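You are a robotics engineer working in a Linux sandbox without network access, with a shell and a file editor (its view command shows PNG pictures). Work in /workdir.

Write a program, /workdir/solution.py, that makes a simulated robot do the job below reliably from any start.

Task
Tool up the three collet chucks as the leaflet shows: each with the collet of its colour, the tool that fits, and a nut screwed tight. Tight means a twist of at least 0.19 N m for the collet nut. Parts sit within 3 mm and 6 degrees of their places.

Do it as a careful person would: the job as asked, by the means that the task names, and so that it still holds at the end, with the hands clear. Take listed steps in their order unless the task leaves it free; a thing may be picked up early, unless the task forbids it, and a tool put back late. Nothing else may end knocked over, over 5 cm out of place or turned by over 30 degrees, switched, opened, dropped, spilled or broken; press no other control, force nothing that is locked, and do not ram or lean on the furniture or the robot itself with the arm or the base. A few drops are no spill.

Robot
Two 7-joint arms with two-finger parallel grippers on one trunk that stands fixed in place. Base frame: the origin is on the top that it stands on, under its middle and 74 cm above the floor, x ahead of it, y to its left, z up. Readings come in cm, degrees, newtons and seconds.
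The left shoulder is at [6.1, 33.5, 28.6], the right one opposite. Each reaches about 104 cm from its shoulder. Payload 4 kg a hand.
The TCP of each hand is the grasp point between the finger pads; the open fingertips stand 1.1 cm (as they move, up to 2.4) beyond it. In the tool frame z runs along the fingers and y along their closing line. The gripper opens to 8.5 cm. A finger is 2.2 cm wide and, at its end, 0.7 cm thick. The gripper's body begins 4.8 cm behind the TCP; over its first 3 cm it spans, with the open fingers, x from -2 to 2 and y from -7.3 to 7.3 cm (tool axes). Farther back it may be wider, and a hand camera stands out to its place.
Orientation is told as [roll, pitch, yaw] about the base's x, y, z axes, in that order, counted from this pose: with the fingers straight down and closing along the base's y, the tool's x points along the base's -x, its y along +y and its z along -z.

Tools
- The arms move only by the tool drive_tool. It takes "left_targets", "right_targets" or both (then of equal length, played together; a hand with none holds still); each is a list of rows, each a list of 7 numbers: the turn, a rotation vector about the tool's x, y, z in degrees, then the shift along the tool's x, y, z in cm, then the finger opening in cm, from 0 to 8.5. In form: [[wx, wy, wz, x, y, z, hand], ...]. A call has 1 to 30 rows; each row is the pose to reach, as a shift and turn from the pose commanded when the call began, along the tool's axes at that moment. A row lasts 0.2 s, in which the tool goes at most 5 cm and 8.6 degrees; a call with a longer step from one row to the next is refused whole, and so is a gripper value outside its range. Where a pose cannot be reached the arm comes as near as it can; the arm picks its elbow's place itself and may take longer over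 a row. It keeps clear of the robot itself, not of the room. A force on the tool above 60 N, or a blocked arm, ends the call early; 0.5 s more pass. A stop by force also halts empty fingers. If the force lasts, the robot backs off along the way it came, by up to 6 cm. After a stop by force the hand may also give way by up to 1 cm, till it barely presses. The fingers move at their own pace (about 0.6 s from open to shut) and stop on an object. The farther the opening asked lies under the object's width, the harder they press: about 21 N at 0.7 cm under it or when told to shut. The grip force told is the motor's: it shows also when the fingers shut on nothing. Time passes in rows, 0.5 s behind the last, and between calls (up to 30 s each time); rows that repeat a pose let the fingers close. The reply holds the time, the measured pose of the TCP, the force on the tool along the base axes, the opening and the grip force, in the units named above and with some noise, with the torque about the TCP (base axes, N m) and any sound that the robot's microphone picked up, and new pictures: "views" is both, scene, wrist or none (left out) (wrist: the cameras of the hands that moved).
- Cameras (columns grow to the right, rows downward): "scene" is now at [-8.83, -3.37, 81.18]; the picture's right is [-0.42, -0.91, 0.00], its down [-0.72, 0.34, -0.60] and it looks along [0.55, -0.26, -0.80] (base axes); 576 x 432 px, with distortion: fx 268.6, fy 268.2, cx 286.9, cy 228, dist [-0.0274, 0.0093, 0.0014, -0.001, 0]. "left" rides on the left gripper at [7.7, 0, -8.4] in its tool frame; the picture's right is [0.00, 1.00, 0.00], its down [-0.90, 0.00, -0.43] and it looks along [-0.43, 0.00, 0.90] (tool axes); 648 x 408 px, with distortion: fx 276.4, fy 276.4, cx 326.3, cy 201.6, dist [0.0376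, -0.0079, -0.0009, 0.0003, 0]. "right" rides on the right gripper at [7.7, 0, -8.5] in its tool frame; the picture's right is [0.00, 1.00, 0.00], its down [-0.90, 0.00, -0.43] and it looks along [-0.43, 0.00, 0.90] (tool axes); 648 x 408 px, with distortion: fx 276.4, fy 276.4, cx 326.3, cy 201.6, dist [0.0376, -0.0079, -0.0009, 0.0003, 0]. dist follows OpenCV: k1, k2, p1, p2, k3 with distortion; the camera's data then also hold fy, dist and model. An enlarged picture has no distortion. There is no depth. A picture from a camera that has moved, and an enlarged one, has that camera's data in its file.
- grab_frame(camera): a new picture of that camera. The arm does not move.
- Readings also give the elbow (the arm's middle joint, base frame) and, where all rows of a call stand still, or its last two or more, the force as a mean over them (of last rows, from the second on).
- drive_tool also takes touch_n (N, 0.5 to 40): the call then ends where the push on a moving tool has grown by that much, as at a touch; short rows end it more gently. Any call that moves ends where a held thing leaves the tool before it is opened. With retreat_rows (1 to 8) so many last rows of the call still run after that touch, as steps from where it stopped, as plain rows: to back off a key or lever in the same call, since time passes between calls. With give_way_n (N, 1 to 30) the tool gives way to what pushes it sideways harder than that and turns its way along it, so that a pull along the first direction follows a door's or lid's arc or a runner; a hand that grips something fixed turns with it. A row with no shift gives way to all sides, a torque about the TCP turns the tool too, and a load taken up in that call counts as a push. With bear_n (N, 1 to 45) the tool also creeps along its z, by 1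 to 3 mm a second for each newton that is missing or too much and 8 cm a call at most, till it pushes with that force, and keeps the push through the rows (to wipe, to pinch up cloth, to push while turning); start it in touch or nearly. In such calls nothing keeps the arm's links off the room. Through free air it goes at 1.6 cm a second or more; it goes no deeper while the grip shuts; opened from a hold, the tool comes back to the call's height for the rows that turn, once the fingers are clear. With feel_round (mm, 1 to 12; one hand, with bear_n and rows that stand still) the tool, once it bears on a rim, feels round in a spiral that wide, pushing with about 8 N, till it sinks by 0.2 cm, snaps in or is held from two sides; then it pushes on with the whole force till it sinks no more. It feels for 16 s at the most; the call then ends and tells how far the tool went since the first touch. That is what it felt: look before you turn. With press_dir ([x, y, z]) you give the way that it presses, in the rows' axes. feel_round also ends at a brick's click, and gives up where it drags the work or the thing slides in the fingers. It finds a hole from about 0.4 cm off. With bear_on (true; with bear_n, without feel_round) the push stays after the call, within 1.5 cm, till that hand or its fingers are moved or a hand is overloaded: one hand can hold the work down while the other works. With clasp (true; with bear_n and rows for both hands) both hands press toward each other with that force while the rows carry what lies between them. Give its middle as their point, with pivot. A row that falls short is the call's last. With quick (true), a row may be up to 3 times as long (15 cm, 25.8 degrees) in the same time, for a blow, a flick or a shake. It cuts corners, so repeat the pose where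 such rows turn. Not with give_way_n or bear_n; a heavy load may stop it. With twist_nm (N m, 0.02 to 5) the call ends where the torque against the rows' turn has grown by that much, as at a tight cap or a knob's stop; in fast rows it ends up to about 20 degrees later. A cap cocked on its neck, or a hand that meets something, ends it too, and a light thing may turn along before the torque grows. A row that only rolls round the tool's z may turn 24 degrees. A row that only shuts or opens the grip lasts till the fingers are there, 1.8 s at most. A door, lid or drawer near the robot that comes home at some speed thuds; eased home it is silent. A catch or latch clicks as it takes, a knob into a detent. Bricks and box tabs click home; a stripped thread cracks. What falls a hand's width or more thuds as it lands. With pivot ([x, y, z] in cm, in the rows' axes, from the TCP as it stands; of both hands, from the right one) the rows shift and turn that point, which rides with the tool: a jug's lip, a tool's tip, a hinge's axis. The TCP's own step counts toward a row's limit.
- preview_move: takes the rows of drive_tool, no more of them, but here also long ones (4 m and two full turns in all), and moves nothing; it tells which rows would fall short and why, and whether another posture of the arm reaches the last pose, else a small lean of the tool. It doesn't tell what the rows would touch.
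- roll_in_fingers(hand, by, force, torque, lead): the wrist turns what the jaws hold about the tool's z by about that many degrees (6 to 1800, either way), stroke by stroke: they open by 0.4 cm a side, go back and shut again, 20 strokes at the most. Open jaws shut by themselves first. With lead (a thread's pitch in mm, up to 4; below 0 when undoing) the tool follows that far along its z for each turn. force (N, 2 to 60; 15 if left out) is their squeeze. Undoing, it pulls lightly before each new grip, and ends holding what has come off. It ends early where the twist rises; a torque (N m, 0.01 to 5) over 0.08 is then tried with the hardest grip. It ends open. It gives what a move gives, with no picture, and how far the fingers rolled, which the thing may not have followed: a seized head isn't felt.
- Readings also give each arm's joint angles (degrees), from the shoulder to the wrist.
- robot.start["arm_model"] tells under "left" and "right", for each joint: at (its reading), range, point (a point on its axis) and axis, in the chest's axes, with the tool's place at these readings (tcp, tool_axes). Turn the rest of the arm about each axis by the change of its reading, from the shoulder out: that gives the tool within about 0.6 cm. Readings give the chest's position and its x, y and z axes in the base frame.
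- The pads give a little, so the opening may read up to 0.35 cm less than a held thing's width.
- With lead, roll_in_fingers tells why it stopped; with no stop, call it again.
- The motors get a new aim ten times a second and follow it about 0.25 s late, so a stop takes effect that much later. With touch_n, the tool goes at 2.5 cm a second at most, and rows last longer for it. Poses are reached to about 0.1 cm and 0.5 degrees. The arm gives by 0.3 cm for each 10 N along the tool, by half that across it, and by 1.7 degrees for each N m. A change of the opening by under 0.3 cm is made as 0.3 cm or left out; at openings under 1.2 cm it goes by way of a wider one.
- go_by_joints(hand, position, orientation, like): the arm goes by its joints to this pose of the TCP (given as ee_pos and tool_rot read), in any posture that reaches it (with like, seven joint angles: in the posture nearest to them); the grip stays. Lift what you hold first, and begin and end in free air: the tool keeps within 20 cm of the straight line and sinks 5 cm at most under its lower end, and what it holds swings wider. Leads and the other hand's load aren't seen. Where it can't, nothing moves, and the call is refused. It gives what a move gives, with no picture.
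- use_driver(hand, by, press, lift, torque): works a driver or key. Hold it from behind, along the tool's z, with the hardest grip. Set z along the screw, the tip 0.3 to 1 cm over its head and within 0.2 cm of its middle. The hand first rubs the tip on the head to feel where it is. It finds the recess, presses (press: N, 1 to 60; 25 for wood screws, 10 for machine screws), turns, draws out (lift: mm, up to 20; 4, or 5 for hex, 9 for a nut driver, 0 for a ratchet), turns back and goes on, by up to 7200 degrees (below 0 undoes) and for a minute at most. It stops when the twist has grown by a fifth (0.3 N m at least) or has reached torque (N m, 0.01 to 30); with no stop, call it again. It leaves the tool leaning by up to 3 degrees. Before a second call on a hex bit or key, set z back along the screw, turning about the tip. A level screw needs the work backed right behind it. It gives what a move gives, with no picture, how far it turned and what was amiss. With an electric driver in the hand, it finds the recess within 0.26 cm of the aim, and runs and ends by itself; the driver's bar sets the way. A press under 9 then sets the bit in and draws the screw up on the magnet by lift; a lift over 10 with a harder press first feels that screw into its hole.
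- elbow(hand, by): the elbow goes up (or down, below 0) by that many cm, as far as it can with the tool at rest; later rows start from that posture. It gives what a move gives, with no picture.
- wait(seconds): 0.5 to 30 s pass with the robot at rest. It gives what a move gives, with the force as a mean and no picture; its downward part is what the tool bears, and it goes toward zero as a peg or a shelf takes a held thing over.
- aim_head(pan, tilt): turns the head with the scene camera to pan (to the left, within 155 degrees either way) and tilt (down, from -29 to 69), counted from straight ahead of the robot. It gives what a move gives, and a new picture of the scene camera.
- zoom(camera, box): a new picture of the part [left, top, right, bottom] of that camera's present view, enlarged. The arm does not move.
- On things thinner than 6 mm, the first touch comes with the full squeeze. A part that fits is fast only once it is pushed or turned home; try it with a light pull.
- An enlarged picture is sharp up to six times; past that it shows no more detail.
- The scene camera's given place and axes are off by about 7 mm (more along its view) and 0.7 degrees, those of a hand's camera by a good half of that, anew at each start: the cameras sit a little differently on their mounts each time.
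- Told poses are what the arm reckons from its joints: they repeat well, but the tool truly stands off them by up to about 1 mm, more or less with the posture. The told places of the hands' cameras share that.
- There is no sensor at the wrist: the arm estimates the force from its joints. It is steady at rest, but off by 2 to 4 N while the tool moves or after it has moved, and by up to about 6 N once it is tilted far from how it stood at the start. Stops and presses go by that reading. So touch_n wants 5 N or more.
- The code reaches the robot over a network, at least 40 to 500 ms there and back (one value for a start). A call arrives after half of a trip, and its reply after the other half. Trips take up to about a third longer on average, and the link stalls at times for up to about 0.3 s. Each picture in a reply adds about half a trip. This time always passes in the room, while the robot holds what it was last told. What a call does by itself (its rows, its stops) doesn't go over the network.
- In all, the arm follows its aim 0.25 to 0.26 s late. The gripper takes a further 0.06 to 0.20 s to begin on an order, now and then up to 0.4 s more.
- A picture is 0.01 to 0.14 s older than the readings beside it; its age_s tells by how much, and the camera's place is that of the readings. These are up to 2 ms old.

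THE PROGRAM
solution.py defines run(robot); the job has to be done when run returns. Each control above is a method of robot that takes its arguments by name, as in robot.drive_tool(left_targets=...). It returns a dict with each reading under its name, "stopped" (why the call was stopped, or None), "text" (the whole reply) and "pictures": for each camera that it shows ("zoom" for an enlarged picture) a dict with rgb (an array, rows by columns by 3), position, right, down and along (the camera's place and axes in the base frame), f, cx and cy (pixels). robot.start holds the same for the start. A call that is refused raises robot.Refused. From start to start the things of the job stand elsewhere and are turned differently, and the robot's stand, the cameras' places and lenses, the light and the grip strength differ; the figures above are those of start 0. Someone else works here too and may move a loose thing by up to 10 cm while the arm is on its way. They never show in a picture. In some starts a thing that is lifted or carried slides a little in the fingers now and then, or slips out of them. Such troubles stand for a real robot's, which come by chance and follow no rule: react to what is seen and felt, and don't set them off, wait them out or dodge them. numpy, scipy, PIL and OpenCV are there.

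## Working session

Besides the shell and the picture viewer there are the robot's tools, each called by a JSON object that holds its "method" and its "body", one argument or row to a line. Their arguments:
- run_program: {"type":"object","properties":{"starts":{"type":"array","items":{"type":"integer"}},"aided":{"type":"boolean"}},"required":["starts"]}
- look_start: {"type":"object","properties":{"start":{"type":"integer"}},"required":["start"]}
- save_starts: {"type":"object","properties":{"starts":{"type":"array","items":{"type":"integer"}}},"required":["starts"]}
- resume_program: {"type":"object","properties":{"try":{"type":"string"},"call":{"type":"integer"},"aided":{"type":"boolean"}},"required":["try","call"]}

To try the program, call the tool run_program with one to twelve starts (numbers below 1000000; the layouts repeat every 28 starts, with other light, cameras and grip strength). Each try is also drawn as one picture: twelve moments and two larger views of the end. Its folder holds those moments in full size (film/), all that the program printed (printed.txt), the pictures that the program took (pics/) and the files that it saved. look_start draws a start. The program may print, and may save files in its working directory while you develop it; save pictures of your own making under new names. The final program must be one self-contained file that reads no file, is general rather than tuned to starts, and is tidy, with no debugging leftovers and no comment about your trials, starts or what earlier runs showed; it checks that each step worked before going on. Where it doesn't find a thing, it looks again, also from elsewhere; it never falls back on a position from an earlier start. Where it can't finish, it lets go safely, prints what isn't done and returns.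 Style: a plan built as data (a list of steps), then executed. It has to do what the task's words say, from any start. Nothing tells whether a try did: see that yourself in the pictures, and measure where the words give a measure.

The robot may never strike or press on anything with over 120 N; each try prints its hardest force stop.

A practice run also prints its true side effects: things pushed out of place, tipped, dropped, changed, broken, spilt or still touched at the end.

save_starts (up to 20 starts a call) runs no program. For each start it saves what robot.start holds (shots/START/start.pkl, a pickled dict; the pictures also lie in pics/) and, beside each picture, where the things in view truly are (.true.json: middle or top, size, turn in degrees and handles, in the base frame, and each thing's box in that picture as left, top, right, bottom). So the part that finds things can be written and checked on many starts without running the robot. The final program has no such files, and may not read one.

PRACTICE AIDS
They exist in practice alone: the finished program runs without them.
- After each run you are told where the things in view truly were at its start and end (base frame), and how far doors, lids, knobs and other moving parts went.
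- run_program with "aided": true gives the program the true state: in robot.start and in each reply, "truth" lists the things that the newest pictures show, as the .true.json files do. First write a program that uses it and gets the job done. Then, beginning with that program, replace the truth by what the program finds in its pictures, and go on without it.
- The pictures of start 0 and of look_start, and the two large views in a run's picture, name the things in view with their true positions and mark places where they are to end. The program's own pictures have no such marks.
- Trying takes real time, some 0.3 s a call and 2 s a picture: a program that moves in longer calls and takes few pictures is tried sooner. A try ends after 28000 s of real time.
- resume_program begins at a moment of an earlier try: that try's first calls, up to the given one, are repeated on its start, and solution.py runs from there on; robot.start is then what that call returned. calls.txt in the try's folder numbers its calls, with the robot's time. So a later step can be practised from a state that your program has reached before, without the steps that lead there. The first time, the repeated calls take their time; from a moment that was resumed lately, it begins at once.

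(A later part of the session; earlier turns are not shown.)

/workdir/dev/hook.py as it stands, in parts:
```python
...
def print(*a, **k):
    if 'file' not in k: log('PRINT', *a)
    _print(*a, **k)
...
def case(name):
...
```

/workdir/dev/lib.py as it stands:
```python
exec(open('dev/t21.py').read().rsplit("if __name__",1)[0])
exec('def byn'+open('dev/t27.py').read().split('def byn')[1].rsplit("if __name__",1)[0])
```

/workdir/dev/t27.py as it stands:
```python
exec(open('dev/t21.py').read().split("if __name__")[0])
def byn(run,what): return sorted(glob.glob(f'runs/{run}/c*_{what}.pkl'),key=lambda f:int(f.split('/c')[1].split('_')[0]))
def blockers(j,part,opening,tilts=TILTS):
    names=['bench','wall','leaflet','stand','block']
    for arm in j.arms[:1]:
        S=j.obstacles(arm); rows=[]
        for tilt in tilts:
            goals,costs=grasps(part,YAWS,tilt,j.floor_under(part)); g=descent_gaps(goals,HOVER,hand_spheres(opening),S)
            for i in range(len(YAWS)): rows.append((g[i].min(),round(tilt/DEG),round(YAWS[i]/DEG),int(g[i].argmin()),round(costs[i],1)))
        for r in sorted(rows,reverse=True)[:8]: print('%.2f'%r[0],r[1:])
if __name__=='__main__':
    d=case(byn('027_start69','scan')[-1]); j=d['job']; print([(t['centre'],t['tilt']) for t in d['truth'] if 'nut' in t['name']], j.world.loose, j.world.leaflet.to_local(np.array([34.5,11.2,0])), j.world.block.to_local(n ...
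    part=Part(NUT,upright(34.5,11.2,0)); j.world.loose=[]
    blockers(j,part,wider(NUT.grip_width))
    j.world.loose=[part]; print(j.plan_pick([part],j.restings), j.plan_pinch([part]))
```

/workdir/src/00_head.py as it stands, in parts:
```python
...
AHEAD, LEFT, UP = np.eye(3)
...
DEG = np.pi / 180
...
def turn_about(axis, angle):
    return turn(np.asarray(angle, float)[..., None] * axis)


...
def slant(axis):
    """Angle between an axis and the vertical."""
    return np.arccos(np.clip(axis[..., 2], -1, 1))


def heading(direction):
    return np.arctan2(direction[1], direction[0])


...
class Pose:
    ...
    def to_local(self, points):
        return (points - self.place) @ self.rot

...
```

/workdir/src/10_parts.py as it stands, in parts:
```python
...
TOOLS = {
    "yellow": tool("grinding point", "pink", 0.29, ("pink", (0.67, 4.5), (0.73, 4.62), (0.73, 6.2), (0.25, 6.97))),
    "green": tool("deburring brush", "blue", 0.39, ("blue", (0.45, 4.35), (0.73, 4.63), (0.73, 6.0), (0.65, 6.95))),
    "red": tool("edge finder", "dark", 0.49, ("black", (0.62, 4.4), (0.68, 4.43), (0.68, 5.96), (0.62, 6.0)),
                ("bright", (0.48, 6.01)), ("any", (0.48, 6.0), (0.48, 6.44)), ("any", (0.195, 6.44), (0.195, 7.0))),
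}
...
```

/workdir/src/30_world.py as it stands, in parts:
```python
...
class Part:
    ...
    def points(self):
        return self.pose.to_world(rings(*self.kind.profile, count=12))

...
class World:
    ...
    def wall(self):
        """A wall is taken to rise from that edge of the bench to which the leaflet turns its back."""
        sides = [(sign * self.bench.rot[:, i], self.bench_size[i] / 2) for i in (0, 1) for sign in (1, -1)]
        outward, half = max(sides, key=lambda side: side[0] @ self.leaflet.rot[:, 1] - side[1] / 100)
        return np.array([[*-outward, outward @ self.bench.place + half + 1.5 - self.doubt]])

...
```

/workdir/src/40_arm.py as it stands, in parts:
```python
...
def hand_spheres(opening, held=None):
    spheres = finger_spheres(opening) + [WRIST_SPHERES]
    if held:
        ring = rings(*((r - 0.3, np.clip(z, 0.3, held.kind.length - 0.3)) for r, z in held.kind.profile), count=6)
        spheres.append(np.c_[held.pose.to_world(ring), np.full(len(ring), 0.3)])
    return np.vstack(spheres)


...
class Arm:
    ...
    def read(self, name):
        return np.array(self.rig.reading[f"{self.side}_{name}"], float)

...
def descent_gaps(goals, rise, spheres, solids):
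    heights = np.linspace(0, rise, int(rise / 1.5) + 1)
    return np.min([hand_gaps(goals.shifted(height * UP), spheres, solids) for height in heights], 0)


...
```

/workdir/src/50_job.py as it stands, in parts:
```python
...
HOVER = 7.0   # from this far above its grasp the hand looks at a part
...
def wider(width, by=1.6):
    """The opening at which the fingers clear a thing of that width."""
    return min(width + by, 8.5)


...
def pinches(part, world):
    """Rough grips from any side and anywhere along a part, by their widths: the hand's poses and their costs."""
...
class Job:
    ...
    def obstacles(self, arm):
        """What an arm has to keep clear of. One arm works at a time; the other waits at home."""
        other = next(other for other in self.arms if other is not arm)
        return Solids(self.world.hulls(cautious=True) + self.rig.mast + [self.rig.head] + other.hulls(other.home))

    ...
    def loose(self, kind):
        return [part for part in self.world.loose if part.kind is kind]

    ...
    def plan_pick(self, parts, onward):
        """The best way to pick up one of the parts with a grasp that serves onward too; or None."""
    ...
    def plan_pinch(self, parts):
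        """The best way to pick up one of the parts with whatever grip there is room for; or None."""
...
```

```bash
cd /workdir && cat > dev/t35.py <<'E'
exec(open('dev/lib.py').read())
d=case(byn('033_start133','look_again')[-1]); j=d['job']; w=j.world
print('block',w.block.place,heading(w.block.rot[:,0])/DEG,'leaf',w.leaflet.place,heading(w.leaflet.rot[:,0])/DEG,'wall',w.wall(),'stand',w.stand.place, w.bench.place,w.bench_size)
k=TOOLS['red']
def lying(kind,mid,yaw):
    rot=turn_about(UP,yaw*DEG)@turn_about(LEFT,kind.lying); p=Part(kind,Pose(np.zeros(3),rot)); pl=np.array([*mid,0.])-p.middle*[1,1,0]; pl[2]=-p.points[:,2].min(); return Part(kind,Pose(pl,rot))
if __name__=='__main__':
  for yaw in (0,180):
    part=lying(k,(58.2,-4.6),yaw); w.loose=[p for p in w.loose if p.kind is not k]
    print(w.block.to_local(part.middle))
    blockers(j,part,wider(k.grip_width))
    w.loose.append(part)
    print(j.plan_pick([part],j.restings),j.plan_pinch([part]))
    arm=j.arms[0]; S=j.obstacles(arm); w.loose.remove(part); S0=j.obstacles(arm); w.loose.append(part)
    for width,goals,costs in pinches(part,w):
        op=wider(width,0.8); g=descent_gaps(goals,HOVER,hand_spheres(op),S); m=np.where(np.isfinite(costs),g.min(1),-9); i=np.argmax(m)
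        print('w %.1f op %.1f'%(width,op),'best %.2f'%m[i],'by',g[i].argmin(),'tilt %.0f'%(slant(-goals[i].axis)/DEG),'closing',goals[i].rot[:,1].round(2), np.isfinite(costs).sum())
E
python3 dev/t35.py; grep -n "edge finder" runs/032_start133/*.txt | grep -v printed | head
```

```text
block [58.   -9.97  0.  ] -0.05526926682067758 leaf [69.53 13.73  0.  ] 17.33613068858388 wall [[-0.  -1.  -0.  42.7]] stand [ 30.13 -10.19   0.  ] [59.25 -0.    0.  ] [130.5  84. ]
[0.19 5.37 0.64]
-0.20 (14, 270, 4, np.float64(1.6))
-0.27 (22, 270, 4, np.float64(2.1))
-0.33 (30, 270, 4, np.float64(2.6))
-0.33 (-30, 90, 4, np.float64(2.6))
-0.36 (7, 270, 17, np.float64(1.1))
-0.37 (38, 270, 4, np.float64(3.2))
-0.37 (-38, 90, 4, np.float64(3.2))
-0.53 (0, 90, 4, np.float64(0.7))
None Pick(part=Part(kind=Kind(name='edge finder', mark='dark', mark_height=5.4, outlines=[Outline(points=array([[ 0.62,  0.  ,  4.4 ],
       [ 0.62,  0.06,  4.4 ],
       [ 0.61,  0.12,  4.4 ],
       [ 0.59,  0.18,  4.4 ],
       [ 0.57,  0.24,  4.4 ],
       [ 0.55,  0.29,  4.4 ],
       [ 0.52,  0.34,  4.4 ],
       [ 0.48,  0.39,  4.4 ],
       [ 0.44,  0.44,  4.4 ],
       [ 0.39,  0.48,  4.4 ],
       [ 0.34,  0.52,  4.4 ],
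       [ 0.29,  0.55,  4.4 ],
       [ 0.24,  0.57,  4.4 ],
       [ 0.18,  0.59,  4.4 ],
       [ 0.12,  0.61,  4.4 ],
       [ 0.06,  0.62,  4.4 ],
       [ 0.  ,  0.62,  4.4 ],
       [-0.06,  0.62,  4.4 ],
       [-0.12,  0.61,  4.4 ],
       [-0.18,  0.59,  4.4 ],
       [-0.24,  0.57,  4.4 ],
       [-0.29,  0.55,  4.4 ],
       [-0.34,  0.52,  4.4 ],
       [-0.39,  0.48,  4.4 ],
       [-0.44,  0.44,  4.4 ],
       [-0.48,  0.39,  4.4 ],
       [-0.52,  0.34,  4.4 ],
       [-0.55,  0.29,  4.4 ],
       [-0.57,  0.24,  4.4 ],
       [-0.59,  0.18,  4.4 ],
       [-0.61,  0.12,  4.4 ],
       [-0.62,  0.06,  4.4 ],
       [-0.62,  0.  ,  4.4 ],
       [-0.62, -0.06,  4.4 ],
       [-0.61, -0.12,  4.4 ],
       [-0.59, -0.18,  4.4 ],
       [-0.57, -0.24,  4.4 ],
       [-0.55, -0.29,  4.4 ],
       [-0.52, -0.34,  4.4 ],
       [-0.48, -0.39,  4.4 ],
       [-0.44, -0.44,  4.4 ],
       [-0.39, -0.48,  4.4 ],
       [-0.34, -0.52,  4.4 ],
       [-0.29, -0.55,  4.4 ],
       [-0.24, -0.57,  4.4 ],
       [-0.18, -0.59,  4.4 ],
       [-0.12, -0.61,  4.4 ],
       [-0.06, -0.62,  4.4 ],
       [-0.  , -0.62,  4.4 ],
       [ 0.06, -0.62,  4.4 ],
       [ 0.12, -0.61,  4.4 ],
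       [ 0.18, -0.59,  4.4 ],
       [ 0.24, -0.57,  4.4 ],
       [ 0.29, -0.55,  4.4 ],
       [ 0.34, -0.52,  4.4 ],
       [ 0.39, -0.48,  4.4 ],
       [ 0.44, -0.44,  4.4 ],
       [ 0.48, -0.39,  4.4 ],
       [ 0.52, -0.34,  4.4 ],
       [ 0.55, -0.29,  4.4 ],
       [ 0.57, -0.24,  4.4 ],
       [ 0.59, -0.18,  4.4 ],
       [ 0.61, -0.12,  4.4 ],
       [ 0.62, -0.06,  4.4 ],
       [ 0.68,  0.  ,  4.43],
       [ 0.68,  0.07,  4.43],
       [ 0.67,  0.13,  4.43],
       [ 0.65,  0.2 ,  4.43],
       [ 0.63,  0.26,  4.43],
       [ 0.6 ,  0.32,  4.43],
       [ 0.57,  0.38,  4.43],
       [ 0.53,  0.43,  4.43],
       [ 0.48,  0.48,  4.43],
       [ 0.43,  0.53,  4.43],
       [ 0.38,  0.57,  4.43],
       [ 0.32,  0.6 ,  4.43],
       [ 0.26,  0.63,  4.43],
       [ 0.2 ,  0.65,  4.43],
       [ 0.13,  0.67,  4.43],
       [ 0.07,  0.68,  4.43],
       [ 0.  ,  0.68,  4.43],
       [-0.07,  0.68,  4.43],
       [-0.13,  0.67,  4.43],
       [-0.2 ,  0.65,  4.43],
       [-0.26,  0.63,  4.43],
       [-0.32,  0.6 ,  4.43],
       [-0.38,  0.57,  4.43],
       [-0.43,  0.53,  4.43],
       [-0.48,  0.48,  4.43],
       [-0.53,  0.43,  4.43],
       [-0.57,  0.38,  4.43],
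       [-0.6 ,  0.32,  4.43],
       [-0.63,  0.26,  4.43],
       [-0.65,  0.2 ,  4.43],
       [-0.67,  0.13,  4.43],
       [-0.68,  0.07,  4.43],
       [-0.68,  0.  ,  4.43],
       [-0.68, -0.07,  4.43],
       [-0.67, -0.13,  4.43],
       [-0.65, -0.2 ,  4.43],
       [-0.63, -0.26,  4.43],
       [-0.6 , -0.32,  4.43],
       [-0.57, -0.38,  4.43],
       [-0.53, -0.43,  4.43],
       [-0.48, -0.48,  4.43],
       [-0.43, -0.53,  4.43],
       [-0.38, -0.57,  4.43],
       [-0.32, -0.6 ,  4.43],
       [-0.26, -0.63,  4.43],
       [-0.2 , -0.65,  4.43],
       [-0.13, -0.67,  4.43],
       [-0.07, -0.68,  4.43],
       [-0.  , -0.68,  4.43],
       [ 0.07, -0.68,  4.43],
       [ 0.13, -0.67,  4.43],
       [ 0.2 , -0.65,  4.43],
       [ 0.26, -0.63,  4.43],
       [ 0.32, -0.6 ,  4.43],
       [ 0.38, -0.57,  4.43],
       [ 0.43, -0.53,  4.43],
       [ 0.48, -0.48,  4.43],
       [ 0.53, -0.43,  4.43],
       [ 0.57, -0.38,  4.43],
       [ 0.6 , -0.32,  4.43],
       [ 0.63, -0.26,  4.43],
       [ 0.65, -0.2 ,  4.43],
       [ 0.67, -0.13,  4.43],
       [ 0.68, -0.07,  4.43],
       [ 0.68,  0.  ,  5.96],
       [ 0.68,  0.07,  5.96],
       [ 0.67,  0.13,  5.96],
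       [ 0.65,  0.2 ,  5.96],
       [ 0.63,  0.26,  5.96],
       [ 0.6 ,  0.32,  5.96],
       [ 0.57,  0.38,  5.96],
       [ 0.53,  0.43,  5.96],
       [ 0.48,  0.48,  5.96],
       [ 0.43,  0.53,  5.96],
       [ 0.38,  0.57,  5.96],
       [ 0.32,  0.6 ,  5.96],
       [ 0.26,  0.63,  5.96],
       [ 0.2 ,  0.65,  5.96],
       [ 0.13,  0.67,  5.96],
       [ 0.07,  0.68,  5.96],
       [ 0.  ,  0.68,  5.96],
       [-0.07,  0.68,  5.96],
       [-0.13,  0.67,  5.96],
       [-0.2 ,  0.65,  5.96],
       [-0.26,  0.63,  5.96],
       [-0.32,  0.6 ,  5.96],
       [-0.38,  0.57,  5.96],
       [-0.43,  0.53,  5.96],
       [-0.48,  0.48,  5.96],
       [-0.53,  0.43,  5.96],
       [-0.57,  0.38,  5.96],
       [-0.6 ,  0.32,  5.96],
       [-0.63,  0.26,  5.96],
       [-0.65,  0.2 ,  5.96],
       [-0.67,  0.13,  5.96],
       [-0.68,  0.07,  5.96],
       [-0.68,  0.  ,  5.96],
       [-0.68, -0.07,  5.96],
       [-0.67, -0.13,  5.96],
       [-0.65, -0.2 ,  5.96],
       [-0.63, -0.26,  5.96],
       [-0.6 , -0.32,  5.96],
       [-0.57, -0.38,  5.96],
       [-0.53, -0.43,  5.96],
       [-0.48, -0.48,  5.96],
       [-0.43, -0.53,  5.96],
       [-0.38, -0.57,  5.96],
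       [-0.32, -0.6 ,  5.96],
       [-0.26, -0.63,  5.96],
       [-0.2 , -0.65,  5.96],
       [-0.13, -0.67,  5.96],
       [-0.07, -0.68,  5.96],
       [-0.  , -0.68,  5.96],
       [ 0.07, -0.68,  5.96],
       [ 0.13, -0.67,  5.96],
       [ 0.2 , -0.65,  5.96],
       [ 0.26, -0.63,  5.96],
       [ 0.32, -0.6 ,  5.96],
       [ 0.38, -0.57,  5.96],
       [ 0.43, -0.53,  5.96],
       [ 0.48, -0.48,  5.96],
       [ 0.53, -0.43,  5.96],
       [ 0.57, -0.38,  5.96],
       [ 0.6 , -0.32,  5.96],
       [ 0.63, -0.26,  5.96],
       [ 0.65, -0.2 ,  5.96],
       [ 0.67, -0.13,  5.96],
       [ 0.68, -0.07,  5.96],
       [ 0.62,  0.  ,  6.  ],
       [ 0.62,  0.06,  6.  ],
       [ 0.61,  0.12,  6.  ],
       [ 0.59,  0.18,  6.  ],
       [ 0.57,  0.24,  6.  ],
       [ 0.55,  0.29,  6.  ],
       [ 0.52,  0.34,  6.  ],
       [ 0.48,  0.39,  6.  ],
       [ 0.44,  0.44,  6.  ],
       [ 0.39,  0.48,  6.  ],
       [ 0.34,  0.52,  6.  ],
       [ 0.29,  0.55,  6.  ],
       [ 0.24,  0.57,  6.  ],
       [ 0.18,  0.59,  6.  ],
       [ 0.12,  0.61,  6.  ],
       [ 0.06,  0.62,  6.  ],
       [ 0.  ,  0.62,  6.  ],
       [-0.06,  0.62,  6.  ],
       [-0.12,  0.61,  6.  ],
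       [-0.18,  0.59,  6.  ],
       [-0.24,  0.57,  6.  ],
       [-0.29,  0.55,  6.  ],
       [-0.34,  0.52,  6.  ],
       [-0.39,  0.48,  6.  ],
       [-0.44,  0.44,  6.  ],
       [-0.48,  0.39,  6.  ],
       [-0.52,  0.34,  6.  ],
       [-0.55,  0.29,  6.  ],
       [-0.57,  0.24,  6.  ],
       [-0.59,  0.18,  6.  ],
       [-0.61,  0.12,  6.  ],
       [-0.62,  0.06,  6.  ],
       [-0.62,  0.  ,  6.  ],
       [-0.62, -0.06,  6.  ],
       [-0.61, -0.12,  6.  ],
       [-0.59, -0.18,  6.  ],
       [-0.57, -0.24,  6.  ],
       [-0.55, -0.29,  6.  ],
       [-0.52, -0.34,  6.  ],
       [-0.48, -0.39,  6.  ],
       [-0.44, -0.44,  6.  ],
       [-0.39, -0.48,  6.  ],
       [-0.34, -0.52,  6.  ],
       [-0.29, -0.55,  6.  ],
       [-0.24, -0.57,  6.  ],
       [-0.18, -0.59,  6.  ],
       [-0.12, -0.61,  6.  ],
       [-0.06, -0.62,  6.  ],
       [-0.  , -0.62,  6.  ],
       [ 0.06, -0.62,  6.  ],
       [ 0.12, -0.61,  6.  ],
       [ 0.18, -0.59,  6.  ],
       [ 0.24, -0.57,  6.  ],
       [ 0.29, -0.55,  6.  ],
       [ 0.34, -0.52,  6.  ],
       [ 0.39, -0.48,  6.  ],
       [ 0.44, -0.44,  6.  ],
       [ 0.48, -0.39,  6.  ],
       [ 0.52, -0.34,  6.  ],
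       [ 0.55, -0.29,  6.  ],
       [ 0.57, -0.24,  6.  ],
       [ 0.59, -0.18,  6.  ],
       [ 0.61, -0.12,  6.  ],
       [ 0.62, -0.06,  6.  ]]), cue='black', body=<__main__.Solids object at 0x7effe409e8a0>), Outline(points=array([[ 0.45,  0.  ,  0.  ],
       [ 0.45,  0.04,  0.  ],
       [ 0.44,  0.09,  0.  ],
       [ 0.43,  0.13,  0.  ],
       [ 0.42,  0.17,  0.  ],
       [ 0.4 ,  0.21,  0.  ],
       [ 0.37,  0.25,  0.  ],
       [ 0.35,  0.29,  0.  ],
       [ 0.32,  0.32,  0.  ],
       [ 0.29,  0.35,  0.  ],
       [ 0.25,  0.37,  0.  ],
       [ 0.21,  0.4 ,  0.  ],
       [ 0.17,  0.42,  0.  ],
       [ 0.13,  0.43,  0.  ],
       [ 0.09,  0.44,  0.  ],
       [ 0.04,  0.45,  0.  ],
       [ 0.  ,  0.45,  0.  ],
       [-0.04,  0.45,  0.  ],
       [-0.09,  0.44,  0.  ],
       [-0.13,  0.43,  0.  ],
       [-0.17,  0.42,  0.  ],
       [-0.21,  0.4 ,  0.  ],
       [-0.25,  0.37,  0.  ],
       [-0.29,  0.35,  0.  ],
       [-0.32,  0.32,  0.  ],
       [-0.35,  0.29,  0.  ],
       [-0.37,  0.25,  0.  ],
       [-0.4 ,  0.21,  0.  ],
       [-0.42,  0.17,  0.  ],
       [-0.43,  0.13,  0.  ],
       [-0.44,  0.09,  0.  ],
       [-0.45,  0.04,  0.  ],
       [-0.45,  0.  ,  0.  ],
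       [-0.45, -0.04,  0.  ],
       [-0.44, -0.09,  0.  ],
       [-0.43, -0.13,  0.  ],
       [-0.42, -0.17,  0.  ],
       [-0.4 , -0.21,  0.  ],
       [-0.37, -0.25,  0.  ],
       [-0.35, -0.29,  0.  ],
       [-0.32, -0.32,  0.  ],
       [-0.29, -0.35,  0.  ],
       [-0.25, -0.37,  0.  ],
       [-0.21, -0.4 ,  0.  ],
       [-0.17, -0.42,  0.  ],
       [-0.13, -0.43,  0.  ],
       [-0.09, -0.44,  0.  ],
       [-0.04, -0.45,  0.  ],
       [-0.  , -0.45,  0.  ],
       [ 0.04, -0.45,  0.  ],
       [ 0.09, -0.44,  0.  ],
       [ 0.13, -0.43,  0.  ],
       [ 0.17, -0.42,  0.  ],
       [ 0.21, -0.4 ,  0.  ],
       [ 0.25, -0.37,  0.  ],
       [ 0.29, -0.35,  0.  ],
       [ 0.32, -0.32,  0.  ],
       [ 0.35, -0.29,  0.  ],
       [ 0.37, -0.25,  0.  ],
       [ 0.4 , -0.21,  0.  ],
       [ 0.42, -0.17,  0.  ],
       [ 0.43, -0.13,  0.  ],
       [ 0.44, -0.09,  0.  ],
       [ 0.45, -0.04,  0.  ],
       [ 0.49,  0.  ,  0.04],
       [ 0.49,  0.05,  0.04],
       [ 0.48,  0.1 ,  0.04],
       [ 0.47,  0.14,  0.04],
       [ 0.45,  0.19,  0.04],
       [ 0.43,  0.23,  0.04],
       [ 0.41,  0.27,  0.04],
       [ 0.38,  0.31,  0.04],
       [ 0.35,  0.35,  0.04],
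       [ 0.31,  0.38,  0.04],
       [ 0.27,  0.41,  0.04],
       [ 0.23,  0.43,  0.04],
       [ 0.19,  0.45,  0.04],
       [ 0.14,  0.47,  0.04],
       [ 0.1 ,  0.48,  0.04],
       [ 0.05,  0.49,  0.04],
       [ 0.  ,  0.49,  0.04],
       [-0.05,  0.49,  0.04],
       [-0.1 ,  0.48,  0.04],
       [-0.14,  0.47,  0.04],
       [-0.19,  0.45,  0.04],
       [-0.23,  0.43,  0.04],
       [-0.27,  0.41,  0.04],
       [-0.31,  0.38,  0.04],
       [-0.35,  0.35,  0.04],
       [-0.38,  0.31,  0.04],
       [-0.41,  0.27,  0.04],
       [-0.43,  0.23,  0.04],
       [-0.45,  0.19,  0.04],
       [-0.47,  0.14,  0.04],
       [-0.48,  0.1 ,  0.04],
       [-0.49,  0.05,  0.04],
       [-0.49,  0.  ,  0.04],
       [-0.49, -0.05,  0.04],
       [-0.48, -0.1 ,  0.04],
       [-0.47, -0.14,  0.04],
       [-0.45, -0.19,  0.04],
       [-0.43, -0.23,  0.04],
       [-0.41, -0.27,  0.04],
       [-0.38, -0.31,  0.04],
       [-0.35, -0.35,  0.04],
       [-0.31, -0.38,  0.04],
       [-0.27, -0.41,  0.04],
       [-0.23, -0.43,  0.04],
       [-0.19, -0.45,  0.04],
       [-0.14, -0.47,  0.04],
       [-0.1 , -0.48,  0.04],
       [-0.05, -0.49,  0.04],
       [-0.  , -0.49,  0.04],
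       [ 0.05, -0.49,  0.04],
       [ 0.1 , -0.48,  0.04],
       [ 0.14, -0.47,  0.04],
       [ 0.19, -0.45,  0.04],
       [ 0.23, -0.43,  0.04],
       [ 0.27, -0.41,  0.04],
       [ 0.31, -0.38,  0.04],
       [ 0.35, -0.35,  0.04],
       [ 0.38, -0.31,  0.04],
       [ 0.41, -0.27,  0.04],
       [ 0.43, -0.23,  0.04],
       [ 0.45, -0.19,  0.04],
       [ 0.47, -0.14,  0.04],
       [ 0.48, -0.1 ,  0.04],
       [ 0.49, -0.05,  0.04],
       [ 0.49,  0.  ,  4.5 ],
       [ 0.49,  0.05,  4.5 ],
       [ 0.48,  0.1 ,  4.5 ],
       [ 0.47,  0.14,  4.5 ],
       [ 0.45,  0.19,  4.5 ],
       [ 0.43,  0.23,  4.5 ],
       [ 0.41,  0.27,  4.5 ],
       [ 0.38,  0.31,  4.5 ],
       [ 0.35,  0.35,  4.5 ],
       [ 0.31,  0.38,  4.5 ],
       [ 0.27,  0.41,  4.5 ],
       [ 0.23,  0.43,  4.5 ],
       [ 0.19,  0.45,  4.5 ],
       [ 0.14,  0.47,  4.5 ],
       [ 0.1 ,  0.48,  4.5 ],
       [ 0.05,  0.49,  4.5 ],
       [ 0.  ,  0.49,  4.5 ],
       [-0.05,  0.49,  4.5 ],
       [-0.1 ,  0.48,  4.5 ],
       [-0.14,  0.47,  4.5 ],
       [-0.19,  0.45,  4.5 ],
       [-0.23,  0.43,  4.5 ],
       [-0.27,  0.41,  4.5 ],
       [-0.31,  0.38,  4.5 ],
       [-0.35,  0.35,  4.5 ],
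       [-0.38,  0.31,  4.5 ],
       [-0.41,  0.27,  4.5 ],
       [-0.43,  0.23,  4.5 ],
       [-0.45,  0.19,  4.5 ],
       [-0.47,  0.14,  4.5 ],
       [-0.48,  0.1 ,  4.5 ],
       [-0.49,  0.05,  4.5 ],
       [-0.49,  0.  ,  4.5 ],
       [-0.49, -0.05,  4.5 ],
       [-0.48, -0.1 ,  4.5 ],
       [-0.47, -0.14,  4.5 ],
       [-0.45, -0.19,  4.5 ],
       [-0.43, -0.23,  4.5 ],
       [-0.41, -0.27,  4.5 ],
       [-0.38, -0.31,  4.5 ],
       [-0.35, -0.35,  4.5 ],
       [-0.31, -0.38,  4.5 ],
       [-0.27, -0.41,  4.5 ],
       [-0.23, -0.43,  4.5 ],
       [-0.19, -0.45,  4.5 ],
       [-0.14, -0.47,  4.5 ],
       [-0.1 , -0.48,  4.5 ],
       [-0.05, -0.49,  4.5 ],
       [-0.  , -0.49,  4.5 ],
       [ 0.05, -0.49,  4.5 ],
       [ 0.1 , -0.48,  4.5 ],
       [ 0.14, -0.47,  4.5 ],
       [ 0.19, -0.45,  4.5 ],
       [ 0.23, -0.43,  4.5 ],
       [ 0.27, -0.41,  4.5 ],
       [ 0.31, -0.38,  4.5 ],
       [ 0.35, -0.35,  4.5 ],
       [ 0.38, -0.31,  4.5 ],
       [ 0.41, -0.27,  4.5 ],
       [ 0.43, -0.23,  4.5 ],
       [ 0.45, -0.19,  4.5 ],
       [ 0.47, -0.14,  4.5 ],
       [ 0.48, -0.1 ,  4.5 ],
       [ 0.49, -0.05,  4.5 ]]), cue='any', body=<__main__.Solids object at 0x7effe409e8a0>), Outline(points=array([[ 0.48,  0.  ,  6.01],
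       [ 0.48,  0.05,  6.01],
       [ 0.47,  0.09,  6.01],
       [ 0.46,  0.14,  6.01],
       [ 0.44,  0.18,  6.01],
       [ 0.42,  0.23,  6.01],
       [ 0.4 ,  0.27,  6.01],
       [ 0.37,  0.3 ,  6.01],
       [ 0.34,  0.34,  6.01],
       [ 0.3 ,  0.37,  6.01],
       [ 0.27,  0.4 ,  6.01],
       [ 0.23,  0.42,  6.01],
       [ 0.18,  0.44,  6.01],
       [ 0.14,  0.46,  6.01],
       [ 0.09,  0.47,  6.01],
       [ 0.05,  0.48,  6.01],
       [ 0.  ,  0.48,  6.01],
       [-0.05,  0.48,  6.01],
       [-0.09,  0.47,  6.01],
       [-0.14,  0.46,  6.01],
       [-0.18,  0.44,  6.01],
       [-0.23,  0.42,  6.01],
       [-0.27,  0.4 ,  6.01],
       [-0.3 ,  0.37,  6.01],
       [-0.34,  0.34,  6.01],
       [-0.37,  0.3 ,  6.01],
       [-0.4 ,  0.27,  6.01],
       [-0.42,  0.23,  6.01],
< truncated lines 485-1223 >
...      [-0.1 ,  0.48,  4.5 ],
       [-0.14,  0.47,  4.5 ],
       [-0.19,  0.45,  4.5 ],
       [-0.23,  0.43,  4.5 ],
       [-0.27,  0.41,  4.5 ],
       [-0.31,  0.38,  4.5 ],
       [-0.35,  0.35,  4.5 ],
       [-0.38,  0.31,  4.5 ],
       [-0.41,  0.27,  4.5 ],
       [-0.43,  0.23,  4.5 ],
       [-0.45,  0.19,  4.5 ],
       [-0.47,  0.14,  4.5 ],
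       [-0.48,  0.1 ,  4.5 ],
       [-0.49,  0.05,  4.5 ],
       [-0.49,  0.  ,  4.5 ],
       [-0.49, -0.05,  4.5 ],
       [-0.48, -0.1 ,  4.5 ],
       [-0.47, -0.14,  4.5 ],
       [-0.45, -0.19,  4.5 ],
       [-0.43, -0.23,  4.5 ],
       [-0.41, -0.27,  4.5 ],
       [-0.38, -0.31,  4.5 ],
       [-0.35, -0.35,  4.5 ],
       [-0.31, -0.38,  4.5 ],
       [-0.27, -0.41,  4.5 ],
       [-0.23, -0.43,  4.5 ],
       [-0.19, -0.45,  4.5 ],
       [-0.14, -0.47,  4.5 ],
       [-0.1 , -0.48,  4.5 ],
       [-0.05, -0.49,  4.5 ],
       [-0.  , -0.49,  4.5 ],
       [ 0.05, -0.49,  4.5 ],
       [ 0.1 , -0.48,  4.5 ],
       [ 0.14, -0.47,  4.5 ],
       [ 0.19, -0.45,  4.5 ],
       [ 0.23, -0.43,  4.5 ],
       [ 0.27, -0.41,  4.5 ],
       [ 0.31, -0.38,  4.5 ],
       [ 0.35, -0.35,  4.5 ],
       [ 0.38, -0.31,  4.5 ],
       [ 0.41, -0.27,  4.5 ],
       [ 0.43, -0.23,  4.5 ],
       [ 0.45, -0.19,  4.5 ],
       [ 0.47, -0.14,  4.5 ],
       [ 0.48, -0.1 ,  4.5 ],
       [ 0.49, -0.05,  4.5 ]]), cue='any', body=<__main__.Solids object at 0x7effe409e8a0>), Outline(points=array([[ 0.48,  0.  ,  6.01],
       [ 0.48,  0.05,  6.01],
       [ 0.47,  0.09,  6.01],
       [ 0.46,  0.14,  6.01],
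       [ 0.44,  0.18,  6.01],
       [ 0.42,  0.23,  6.01],
       [ 0.4 ,  0.27,  6.01],
       [ 0.37,  0.3 ,  6.01],
       [ 0.34,  0.34,  6.01],
       [ 0.3 ,  0.37,  6.01],
       [ 0.27,  0.4 ,  6.01],
       [ 0.23,  0.42,  6.01],
       [ 0.18,  0.44,  6.01],
       [ 0.14,  0.46,  6.01],
       [ 0.09,  0.47,  6.01],
       [ 0.05,  0.48,  6.01],
       [ 0.  ,  0.48,  6.01],
       [-0.05,  0.48,  6.01],
       [-0.09,  0.47,  6.01],
       [-0.14,  0.46,  6.01],
       [-0.18,  0.44,  6.01],
       [-0.23,  0.42,  6.01],
       [-0.27,  0.4 ,  6.01],
       [-0.3 ,  0.37,  6.01],
       [-0.34,  0.34,  6.01],
       [-0.37,  0.3 ,  6.01],
       [-0.4 ,  0.27,  6.01],
       [-0.42,  0.23,  6.01],
       [-0.44,  0.18,  6.01],
       [-0.46,  0.14,  6.01],
       [-0.47,  0.09,  6.01],
       [-0.48,  0.05,  6.01],
       [-0.48,  0.  ,  6.01],
       [-0.48, -0.05,  6.01],
       [-0.47, -0.09,  6.01],
       [-0.46, -0.14,  6.01],
       [-0.44, -0.18,  6.01],
       [-0.42, -0.23,  6.01],
       [-0.4 , -0.27,  6.01],
       [-0.37, -0.3 ,  6.01],
       [-0.34, -0.34,  6.01],
       [-0.3 , -0.37,  6.01],
       [-0.27, -0.4 ,  6.01],
       [-0.23, -0.42,  6.01],
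       [-0.18, -0.44,  6.01],
       [-0.14, -0.46,  6.01],
       [-0.09, -0.47,  6.01],
       [-0.05, -0.48,  6.01],
       [-0.  , -0.48,  6.01],
       [ 0.05, -0.48,  6.01],
       [ 0.09, -0.47,  6.01],
       [ 0.14, -0.46,  6.01],
       [ 0.18, -0.44,  6.01],
       [ 0.23, -0.42,  6.01],
       [ 0.27, -0.4 ,  6.01],
       [ 0.3 , -0.37,  6.01],
       [ 0.34, -0.34,  6.01],
       [ 0.37, -0.3 ,  6.01],
       [ 0.4 , -0.27,  6.01],
       [ 0.42, -0.23,  6.01],
       [ 0.44, -0.18,  6.01],
       [ 0.46, -0.14,  6.01],
       [ 0.47, -0.09,  6.01],
       [ 0.48, -0.05,  6.01]]), cue='bright', body=<__main__.Solids object at 0x7effe409e8a0>), Outline(points=array([[ 0.48,  0.  ,  6.  ],
       [ 0.48,  0.05,  6.  ],
       [ 0.47,  0.09,  6.  ],
       [ 0.46,  0.14,  6.  ],
       [ 0.44,  0.18,  6.  ],
       [ 0.42,  0.23,  6.  ],
       [ 0.4 ,  0.27,  6.  ],
       [ 0.37,  0.3 ,  6.  ],
       [ 0.34,  0.34,  6.  ],
       [ 0.3 ,  0.37,  6.  ],
       [ 0.27,  0.4 ,  6.  ],
       [ 0.23,  0.42,  6.  ],
       [ 0.18,  0.44,  6.  ],
       [ 0.14,  0.46,  6.  ],
       [ 0.09,  0.47,  6.  ],
       [ 0.05,  0.48,  6.  ],
       [ 0.  ,  0.48,  6.  ],
       [-0.05,  0.48,  6.  ],
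       [-0.09,  0.47,  6.  ],
       [-0.14,  0.46,  6.  ],
       [-0.18,  0.44,  6.  ],
       [-0.23,  0.42,  6.  ],
       [-0.27,  0.4 ,  6.  ],
       [-0.3 ,  0.37,  6.  ],
       [-0.34,  0.34,  6.  ],
       [-0.37,  0.3 ,  6.  ],
       [-0.4 ,  0.27,  6.  ],
       [-0.42,  0.23,  6.  ],
       [-0.44,  0.18,  6.  ],
       [-0.46,  0.14,  6.  ],
       [-0.47,  0.09,  6.  ],
       [-0.48,  0.05,  6.  ],
       [-0.48,  0.  ,  6.  ],
       [-0.48, -0.05,  6.  ],
       [-0.47, -0.09,  6.  ],
       [-0.46, -0.14,  6.  ],
       [-0.44, -0.18,  6.  ],
       [-0.42, -0.23,  6.  ],
       [-0.4 , -0.27,  6.  ],
       [-0.37, -0.3 ,  6.  ],
       [-0.34, -0.34,  6.  ],
       [-0.3 , -0.37,  6.  ],
       [-0.27, -0.4 ,  6.  ],
       [-0.23, -0.42,  6.  ],
       [-0.18, -0.44,  6.  ],
       [-0.14, -0.46,  6.  ],
       [-0.09, -0.47,  6.  ],
       [-0.05, -0.48,  6.  ],
       [-0.  , -0.48,  6.  ],
       [ 0.05, -0.48,  6.  ],
       [ 0.09, -0.47,  6.  ],
       [ 0.14, -0.46,  6.  ],
       [ 0.18, -0.44,  6.  ],
       [ 0.23, -0.42,  6.  ],
       [ 0.27, -0.4 ,  6.  ],
       [ 0.3 , -0.37,  6.  ],
       [ 0.34, -0.34,  6.  ],
       [ 0.37, -0.3 ,  6.  ],
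       [ 0.4 , -0.27,  6.  ],
       [ 0.42, -0.23,  6.  ],
       [ 0.44, -0.18,  6.  ],
       [ 0.46, -0.14,  6.  ],
       [ 0.47, -0.09,  6.  ],
       [ 0.48, -0.05,  6.  ],
       [ 0.48,  0.  ,  6.44],
       [ 0.48,  0.05,  6.44],
       [ 0.47,  0.09,  6.44],
       [ 0.46,  0.14,  6.44],
       [ 0.44,  0.18,  6.44],
       [ 0.42,  0.23,  6.44],
       [ 0.4 ,  0.27,  6.44],
       [ 0.37,  0.3 ,  6.44],
       [ 0.34,  0.34,  6.44],
       [ 0.3 ,  0.37,  6.44],
       [ 0.27,  0.4 ,  6.44],
       [ 0.23,  0.42,  6.44],
       [ 0.18,  0.44,  6.44],
       [ 0.14,  0.46,  6.44],
       [ 0.09,  0.47,  6.44],
       [ 0.05,  0.48,  6.44],
       [ 0.  ,  0.48,  6.44],
       [-0.05,  0.48,  6.44],
       [-0.09,  0.47,  6.44],
       [-0.14,  0.46,  6.44],
       [-0.18,  0.44,  6.44],
       [-0.23,  0.42,  6.44],
       [-0.27,  0.4 ,  6.44],
       [-0.3 ,  0.37,  6.44],
       [-0.34,  0.34,  6.44],
       [-0.37,  0.3 ,  6.44],
       [-0.4 ,  0.27,  6.44],
       [-0.42,  0.23,  6.44],
       [-0.44,  0.18,  6.44],
       [-0.46,  0.14,  6.44],
       [-0.47,  0.09,  6.44],
       [-0.48,  0.05,  6.44],
       [-0.48,  0.  ,  6.44],
       [-0.48, -0.05,  6.44],
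       [-0.47, -0.09,  6.44],
       [-0.46, -0.14,  6.44],
       [-0.44, -0.18,  6.44],
       [-0.42, -0.23,  6.44],
       [-0.4 , -0.27,  6.44],
       [-0.37, -0.3 ,  6.44],
       [-0.34, -0.34,  6.44],
       [-0.3 , -0.37,  6.44],
       [-0.27, -0.4 ,  6.44],
       [-0.23, -0.42,  6.44],
       [-0.18, -0.44,  6.44],
       [-0.14, -0.46,  6.44],
       [-0.09, -0.47,  6.44],
       [-0.05, -0.48,  6.44],
       [-0.  , -0.48,  6.44],
       [ 0.05, -0.48,  6.44],
       [ 0.09, -0.47,  6.44],
       [ 0.14, -0.46,  6.44],
       [ 0.18, -0.44,  6.44],
       [ 0.23, -0.42,  6.44],
       [ 0.27, -0.4 ,  6.44],
       [ 0.3 , -0.37,  6.44],
       [ 0.34, -0.34,  6.44],
       [ 0.37, -0.3 ,  6.44],
       [ 0.4 , -0.27,  6.44],
       [ 0.42, -0.23,  6.44],
       [ 0.44, -0.18,  6.44],
       [ 0.46, -0.14,  6.44],
       [ 0.47, -0.09,  6.44],
       [ 0.48, -0.05,  6.44]]), cue='any', body=<__main__.Solids object at 0x7effe409e8a0>), Outline(points=array([[ 0.2 ,  0.  ,  6.44],
       [ 0.19,  0.02,  6.44],
       [ 0.19,  0.04,  6.44],
       [ 0.19,  0.06,  6.44],
       [ 0.18,  0.07,  6.44],
       [ 0.17,  0.09,  6.44],
       [ 0.16,  0.11,  6.44],
       [ 0.15,  0.12,  6.44],
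       [ 0.14,  0.14,  6.44],
       [ 0.12,  0.15,  6.44],
       [ 0.11,  0.16,  6.44],
       [ 0.09,  0.17,  6.44],
       [ 0.07,  0.18,  6.44],
       [ 0.06,  0.19,  6.44],
       [ 0.04,  0.19,  6.44],
       [ 0.02,  0.19,  6.44],
       [ 0.  ,  0.2 ,  6.44],
       [-0.02,  0.19,  6.44],
       [-0.04,  0.19,  6.44],
       [-0.06,  0.19,  6.44],
       [-0.07,  0.18,  6.44],
       [-0.09,  0.17,  6.44],
       [-0.11,  0.16,  6.44],
       [-0.12,  0.15,  6.44],
       [-0.14,  0.14,  6.44],
       [-0.15,  0.12,  6.44],
       [-0.16,  0.11,  6.44],
       [-0.17,  0.09,  6.44],
       [-0.18,  0.07,  6.44],
       [-0.19,  0.06,  6.44],
       [-0.19,  0.04,  6.44],
       [-0.19,  0.02,  6.44],
       [-0.2 ,  0.  ,  6.44],
       [-0.19, -0.02,  6.44],
       [-0.19, -0.04,  6.44],
       [-0.19, -0.06,  6.44],
       [-0.18, -0.07,  6.44],
       [-0.17, -0.09,  6.44],
       [-0.16, -0.11,  6.44],
       [-0.15, -0.12,  6.44],
       [-0.14, -0.14,  6.44],
       [-0.12, -0.15,  6.44],
       [-0.11, -0.16,  6.44],
       [-0.09, -0.17,  6.44],
       [-0.07, -0.18,  6.44],
       [-0.06, -0.19,  6.44],
       [-0.04, -0.19,  6.44],
       [-0.02, -0.19,  6.44],
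       [-0.  , -0.2 ,  6.44],
       [ 0.02, -0.19,  6.44],
       [ 0.04, -0.19,  6.44],
       [ 0.06, -0.19,  6.44],
       [ 0.07, -0.18,  6.44],
       [ 0.09, -0.17,  6.44],
       [ 0.11, -0.16,  6.44],
       [ 0.12, -0.15,  6.44],
       [ 0.14, -0.14,  6.44],
       [ 0.15, -0.12,  6.44],
       [ 0.16, -0.11,  6.44],
       [ 0.17, -0.09,  6.44],
       [ 0.18, -0.07,  6.44],
       [ 0.19, -0.06,  6.44],
       [ 0.19, -0.04,  6.44],
       [ 0.19, -0.02,  6.44],
       [ 0.2 ,  0.  ,  7.  ],
       [ 0.19,  0.02,  7.  ],
       [ 0.19,  0.04,  7.  ],
       [ 0.19,  0.06,  7.  ],
       [ 0.18,  0.07,  7.  ],
       [ 0.17,  0.09,  7.  ],
       [ 0.16,  0.11,  7.  ],
       [ 0.15,  0.12,  7.  ],
       [ 0.14,  0.14,  7.  ],
       [ 0.12,  0.15,  7.  ],
       [ 0.11,  0.16,  7.  ],
       [ 0.09,  0.17,  7.  ],
       [ 0.07,  0.18,  7.  ],
       [ 0.06,  0.19,  7.  ],
       [ 0.04,  0.19,  7.  ],
       [ 0.02,  0.19,  7.  ],
       [ 0.  ,  0.2 ,  7.  ],
       [-0.02,  0.19,  7.  ],
       [-0.04,  0.19,  7.  ],
       [-0.06,  0.19,  7.  ],
       [-0.07,  0.18,  7.  ],
       [-0.09,  0.17,  7.  ],
       [-0.11,  0.16,  7.  ],
       [-0.12,  0.15,  7.  ],
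       [-0.14,  0.14,  7.  ],
       [-0.15,  0.12,  7.  ],
       [-0.16,  0.11,  7.  ],
       [-0.17,  0.09,  7.  ],
       [-0.18,  0.07,  7.  ],
       [-0.19,  0.06,  7.  ],
       [-0.19,  0.04,  7.  ],
       [-0.19,  0.02,  7.  ],
       [-0.2 ,  0.  ,  7.  ],
       [-0.19, -0.02,  7.  ],
       [-0.19, -0.04,  7.  ],
       [-0.19, -0.06,  7.  ],
       [-0.18, -0.07,  7.  ],
       [-0.17, -0.09,  7.  ],
       [-0.16, -0.11,  7.  ],
       [-0.15, -0.12,  7.  ],
       [-0.14, -0.14,  7.  ],
       [-0.12, -0.15,  7.  ],
       [-0.11, -0.16,  7.  ],
       [-0.09, -0.17,  7.  ],
       [-0.07, -0.18,  7.  ],
       [-0.06, -0.19,  7.  ],
       [-0.04, -0.19,  7.  ],
       [-0.02, -0.19,  7.  ],
       [-0.  , -0.2 ,  7.  ],
       [ 0.02, -0.19,  7.  ],
       [ 0.04, -0.19,  7.  ],
       [ 0.06, -0.19,  7.  ],
       [ 0.07, -0.18,  7.  ],
       [ 0.09, -0.17,  7.  ],
       [ 0.11, -0.16,  7.  ],
       [ 0.12, -0.15,  7.  ],
       [ 0.14, -0.14,  7.  ],
       [ 0.15, -0.12,  7.  ],
       [ 0.16, -0.11,  7.  ],
       [ 0.17, -0.09,  7.  ],
       [ 0.18, -0.07,  7.  ],
       [ 0.19, -0.06,  7.  ],
       [ 0.19, -0.04,  7.  ],
       [ 0.19, -0.02,  7.  ]]), cue='any', body=<__main__.Solids object at 0x7effe409e8a0>)], stands=False, lying=1.5294919789688095, grip_height=5.25, grip_width=1.36, bite=0.7, rest=6.6, floor=10.6, play=0.05, upturned=None), pose=Pose(place=array([61.7, -4.6,  0.5]), rot=array([[-0.04, -0.  , -1.  ],
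       [ 0.  , -1.  ,  0.  ],
       [-1.  ,  0.  ,  0.04]]))), stations=[Station(cost=np.float64(8.313928649750782), arm=<__main__.Arm object at 0x7effe3e18f50>, goal=Pose(place=array([58.21, -4.  ,  1.95]), rot=array([[ 0.  ,  1.  , -0.  ],
       [ 0.97, -0.  , -0.24],
       [-0.24,  0.  , -0.97]])), posture=array([ 0.51,  0.9 , -0.  ,  1.21, -0.26,  0.93, -1.94])), Station(cost=np.float64(8.35516809839496), arm=<__main__.Arm object at 0x7effe3e18f50>, goal=Pose(place=array([58.21, -4.15,  1.95]), rot=array([[ 0.  ,  1.  , -0.  ],
       [ 0.97, -0.  , -0.24],
       [-0.24,  0.  , -0.97]])), posture=array([ 0.51,  0.9 , -0.  ,  1.2 , -0.26,  0.94, -1.94])), Station(cost=np.float64(8.844505886666656), arm=<__main__.Arm object at 0x7effe3e18f50>, goal=Pose(place=array([58.21, -4.  ,  1.95]), rot=array([[ 0.  ,  1.  , -0.  ],
       [ 0.97, -0.  , -0.24],
       [-0.24,  0.  , -0.97]])), posture=array([ 0.31,  0.94, -0.43,  1.19,  0.17,  0.92, -2.22])), Station(cost=np.float64(8.882598681151622), arm=<__main__.Arm object at 0x7effe3e18f50>, goal=Pose(place=array([58.21, -4.15,  1.95]), rot=array([[ 0.  ,  1.  , -0.  ],
       [ 0.97, -0.  , -0.24],
       [-0.24,  0.  , -0.97]])), posture=array([ 0.31,  0.95, -0.43,  1.19,  0.17,  0.93, -2.22])), Station(cost=np.float64(8.892179811285187), arm=<__main__.Arm object at 0x7effe3e18f50>, goal=Pose(place=array([58.21, -4.  ,  1.95]), rot=array([[ 0.  ,  1.  , -0.  ],
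       [ 0.97, -0.  , -0.24],
       [-0.24,  0.  , -0.97]])), posture=array([ 0.72,  0.92,  0.43,  1.22, -0.66,  1.04, -1.7 ])), Station(cost=np.float64(8.932723502590465), arm=<__main__.Arm object at 0x7effe3e18f50>, goal=Pose(place=array([58.21, -4.15,  1.95]), rot=array([[ 0.  ,  1.  , -0.  ],
       [ 0.97, -0.  , -0.24],
       [-0.24,  0.  , -0.97]])), posture=array([ 0.72,  0.92,  0.43,  1.22, -0.66,  1.04, -1.7 ]))], opening=np.float64(8.0), rough=True)
w 1.4 op 2.2 best -1.43 by 4 tilt 0 closing [ 0.26 -0.97  0.  ] 86
w 1.2 op 2.0 best -1.15 by 4 tilt 7 closing [0.26 0.97 0.  ] 68
w 1.6 op 2.4 best -1.11 by 4 tilt 7 closing [0.5  0.87 0.  ] 96
w 1.8 op 2.6 best -1.10 by 4 tilt 7 closing [ 0.71 -0.71  0.  ] 164
w 2.4 op 3.2 best -1.79 by 4 tilt 7 closing [0.5  0.87 0.  ] 68
w 2.8 op 3.6 best -0.90 by 4 tilt 7 closing [ 0.87 -0.5   0.  ] 40
w 2.6 op 3.4 best -1.34 by 4 tilt 7 closing [0.71 0.71 0.  ] 60
w 2.2 op 3.0 best -1.63 by 4 tilt 0 closing [ 0.5  -0.87  0.  ] 12
w 2.0 op 2.8 best -0.95 by 4 tilt 22 closing [0.71 0.71 0.  ] 36
w 3.2 op 4.0 best -1.69 by 4 tilt 7 closing [0.71 0.71 0.  ] 28
w 3.6 op 4.4 best -1.03 by 4 tilt 7 closing [ 0.87 -0.5   0.  ] 60
w 3.8 op 4.6 best -1.04 by 4 tilt 14 closing [0.87 0.5  0.  ] 48
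w 3.4 op 4.2 best -1.83 by 4 tilt 0 closing [ 0.71 -0.71  0.  ] 20
w 3.0 op 3.8 best -0.66 by 4 tilt 22 closing [0.87 0.5  0.  ] 36
w 4.8 op 5.6 best -1.48 by 4 tilt 14 closing [0.87 0.5  0.  ] 28
w 5.2 op 6.0 best -0.18 by 4 tilt 14 closing [ 0.97 -0.26  0.  ] 48
w 5.6 op 6.4 best -1.97 by 4 tilt 14 closing [0.87 0.5  0.  ] 20
w 5.4 op 6.2 best -1.77 by 4 tilt 14 closing [ 0.87 -0.5   0.  ] 20
w 4.4 op 5.2 best -1.33 by 4 tilt 7 closing [ 0.87 -0.5   0.  ] 20
w 5.0 op 5.8 best -0.19 by 4 tilt 14 closing [0.97 0.26 0.  ] 28
w 6.2 op 7.0 best -0.46 by 4 tilt 14 closing [ 0.97 -0.26  0.  ] 48
w 7.0 op 7.8 best -0.75 by 4 tilt 7 closing [0.97 0.26 0.  ] 88
w 6.4 op 7.2 best -0.74 by 4 tilt 7 closing [ 0.97 -0.26  0.  ] 20
w 7.2 op 8.0 best 0.29 by 8 tilt 14 closing [ 1. -0.  0.] 90
```

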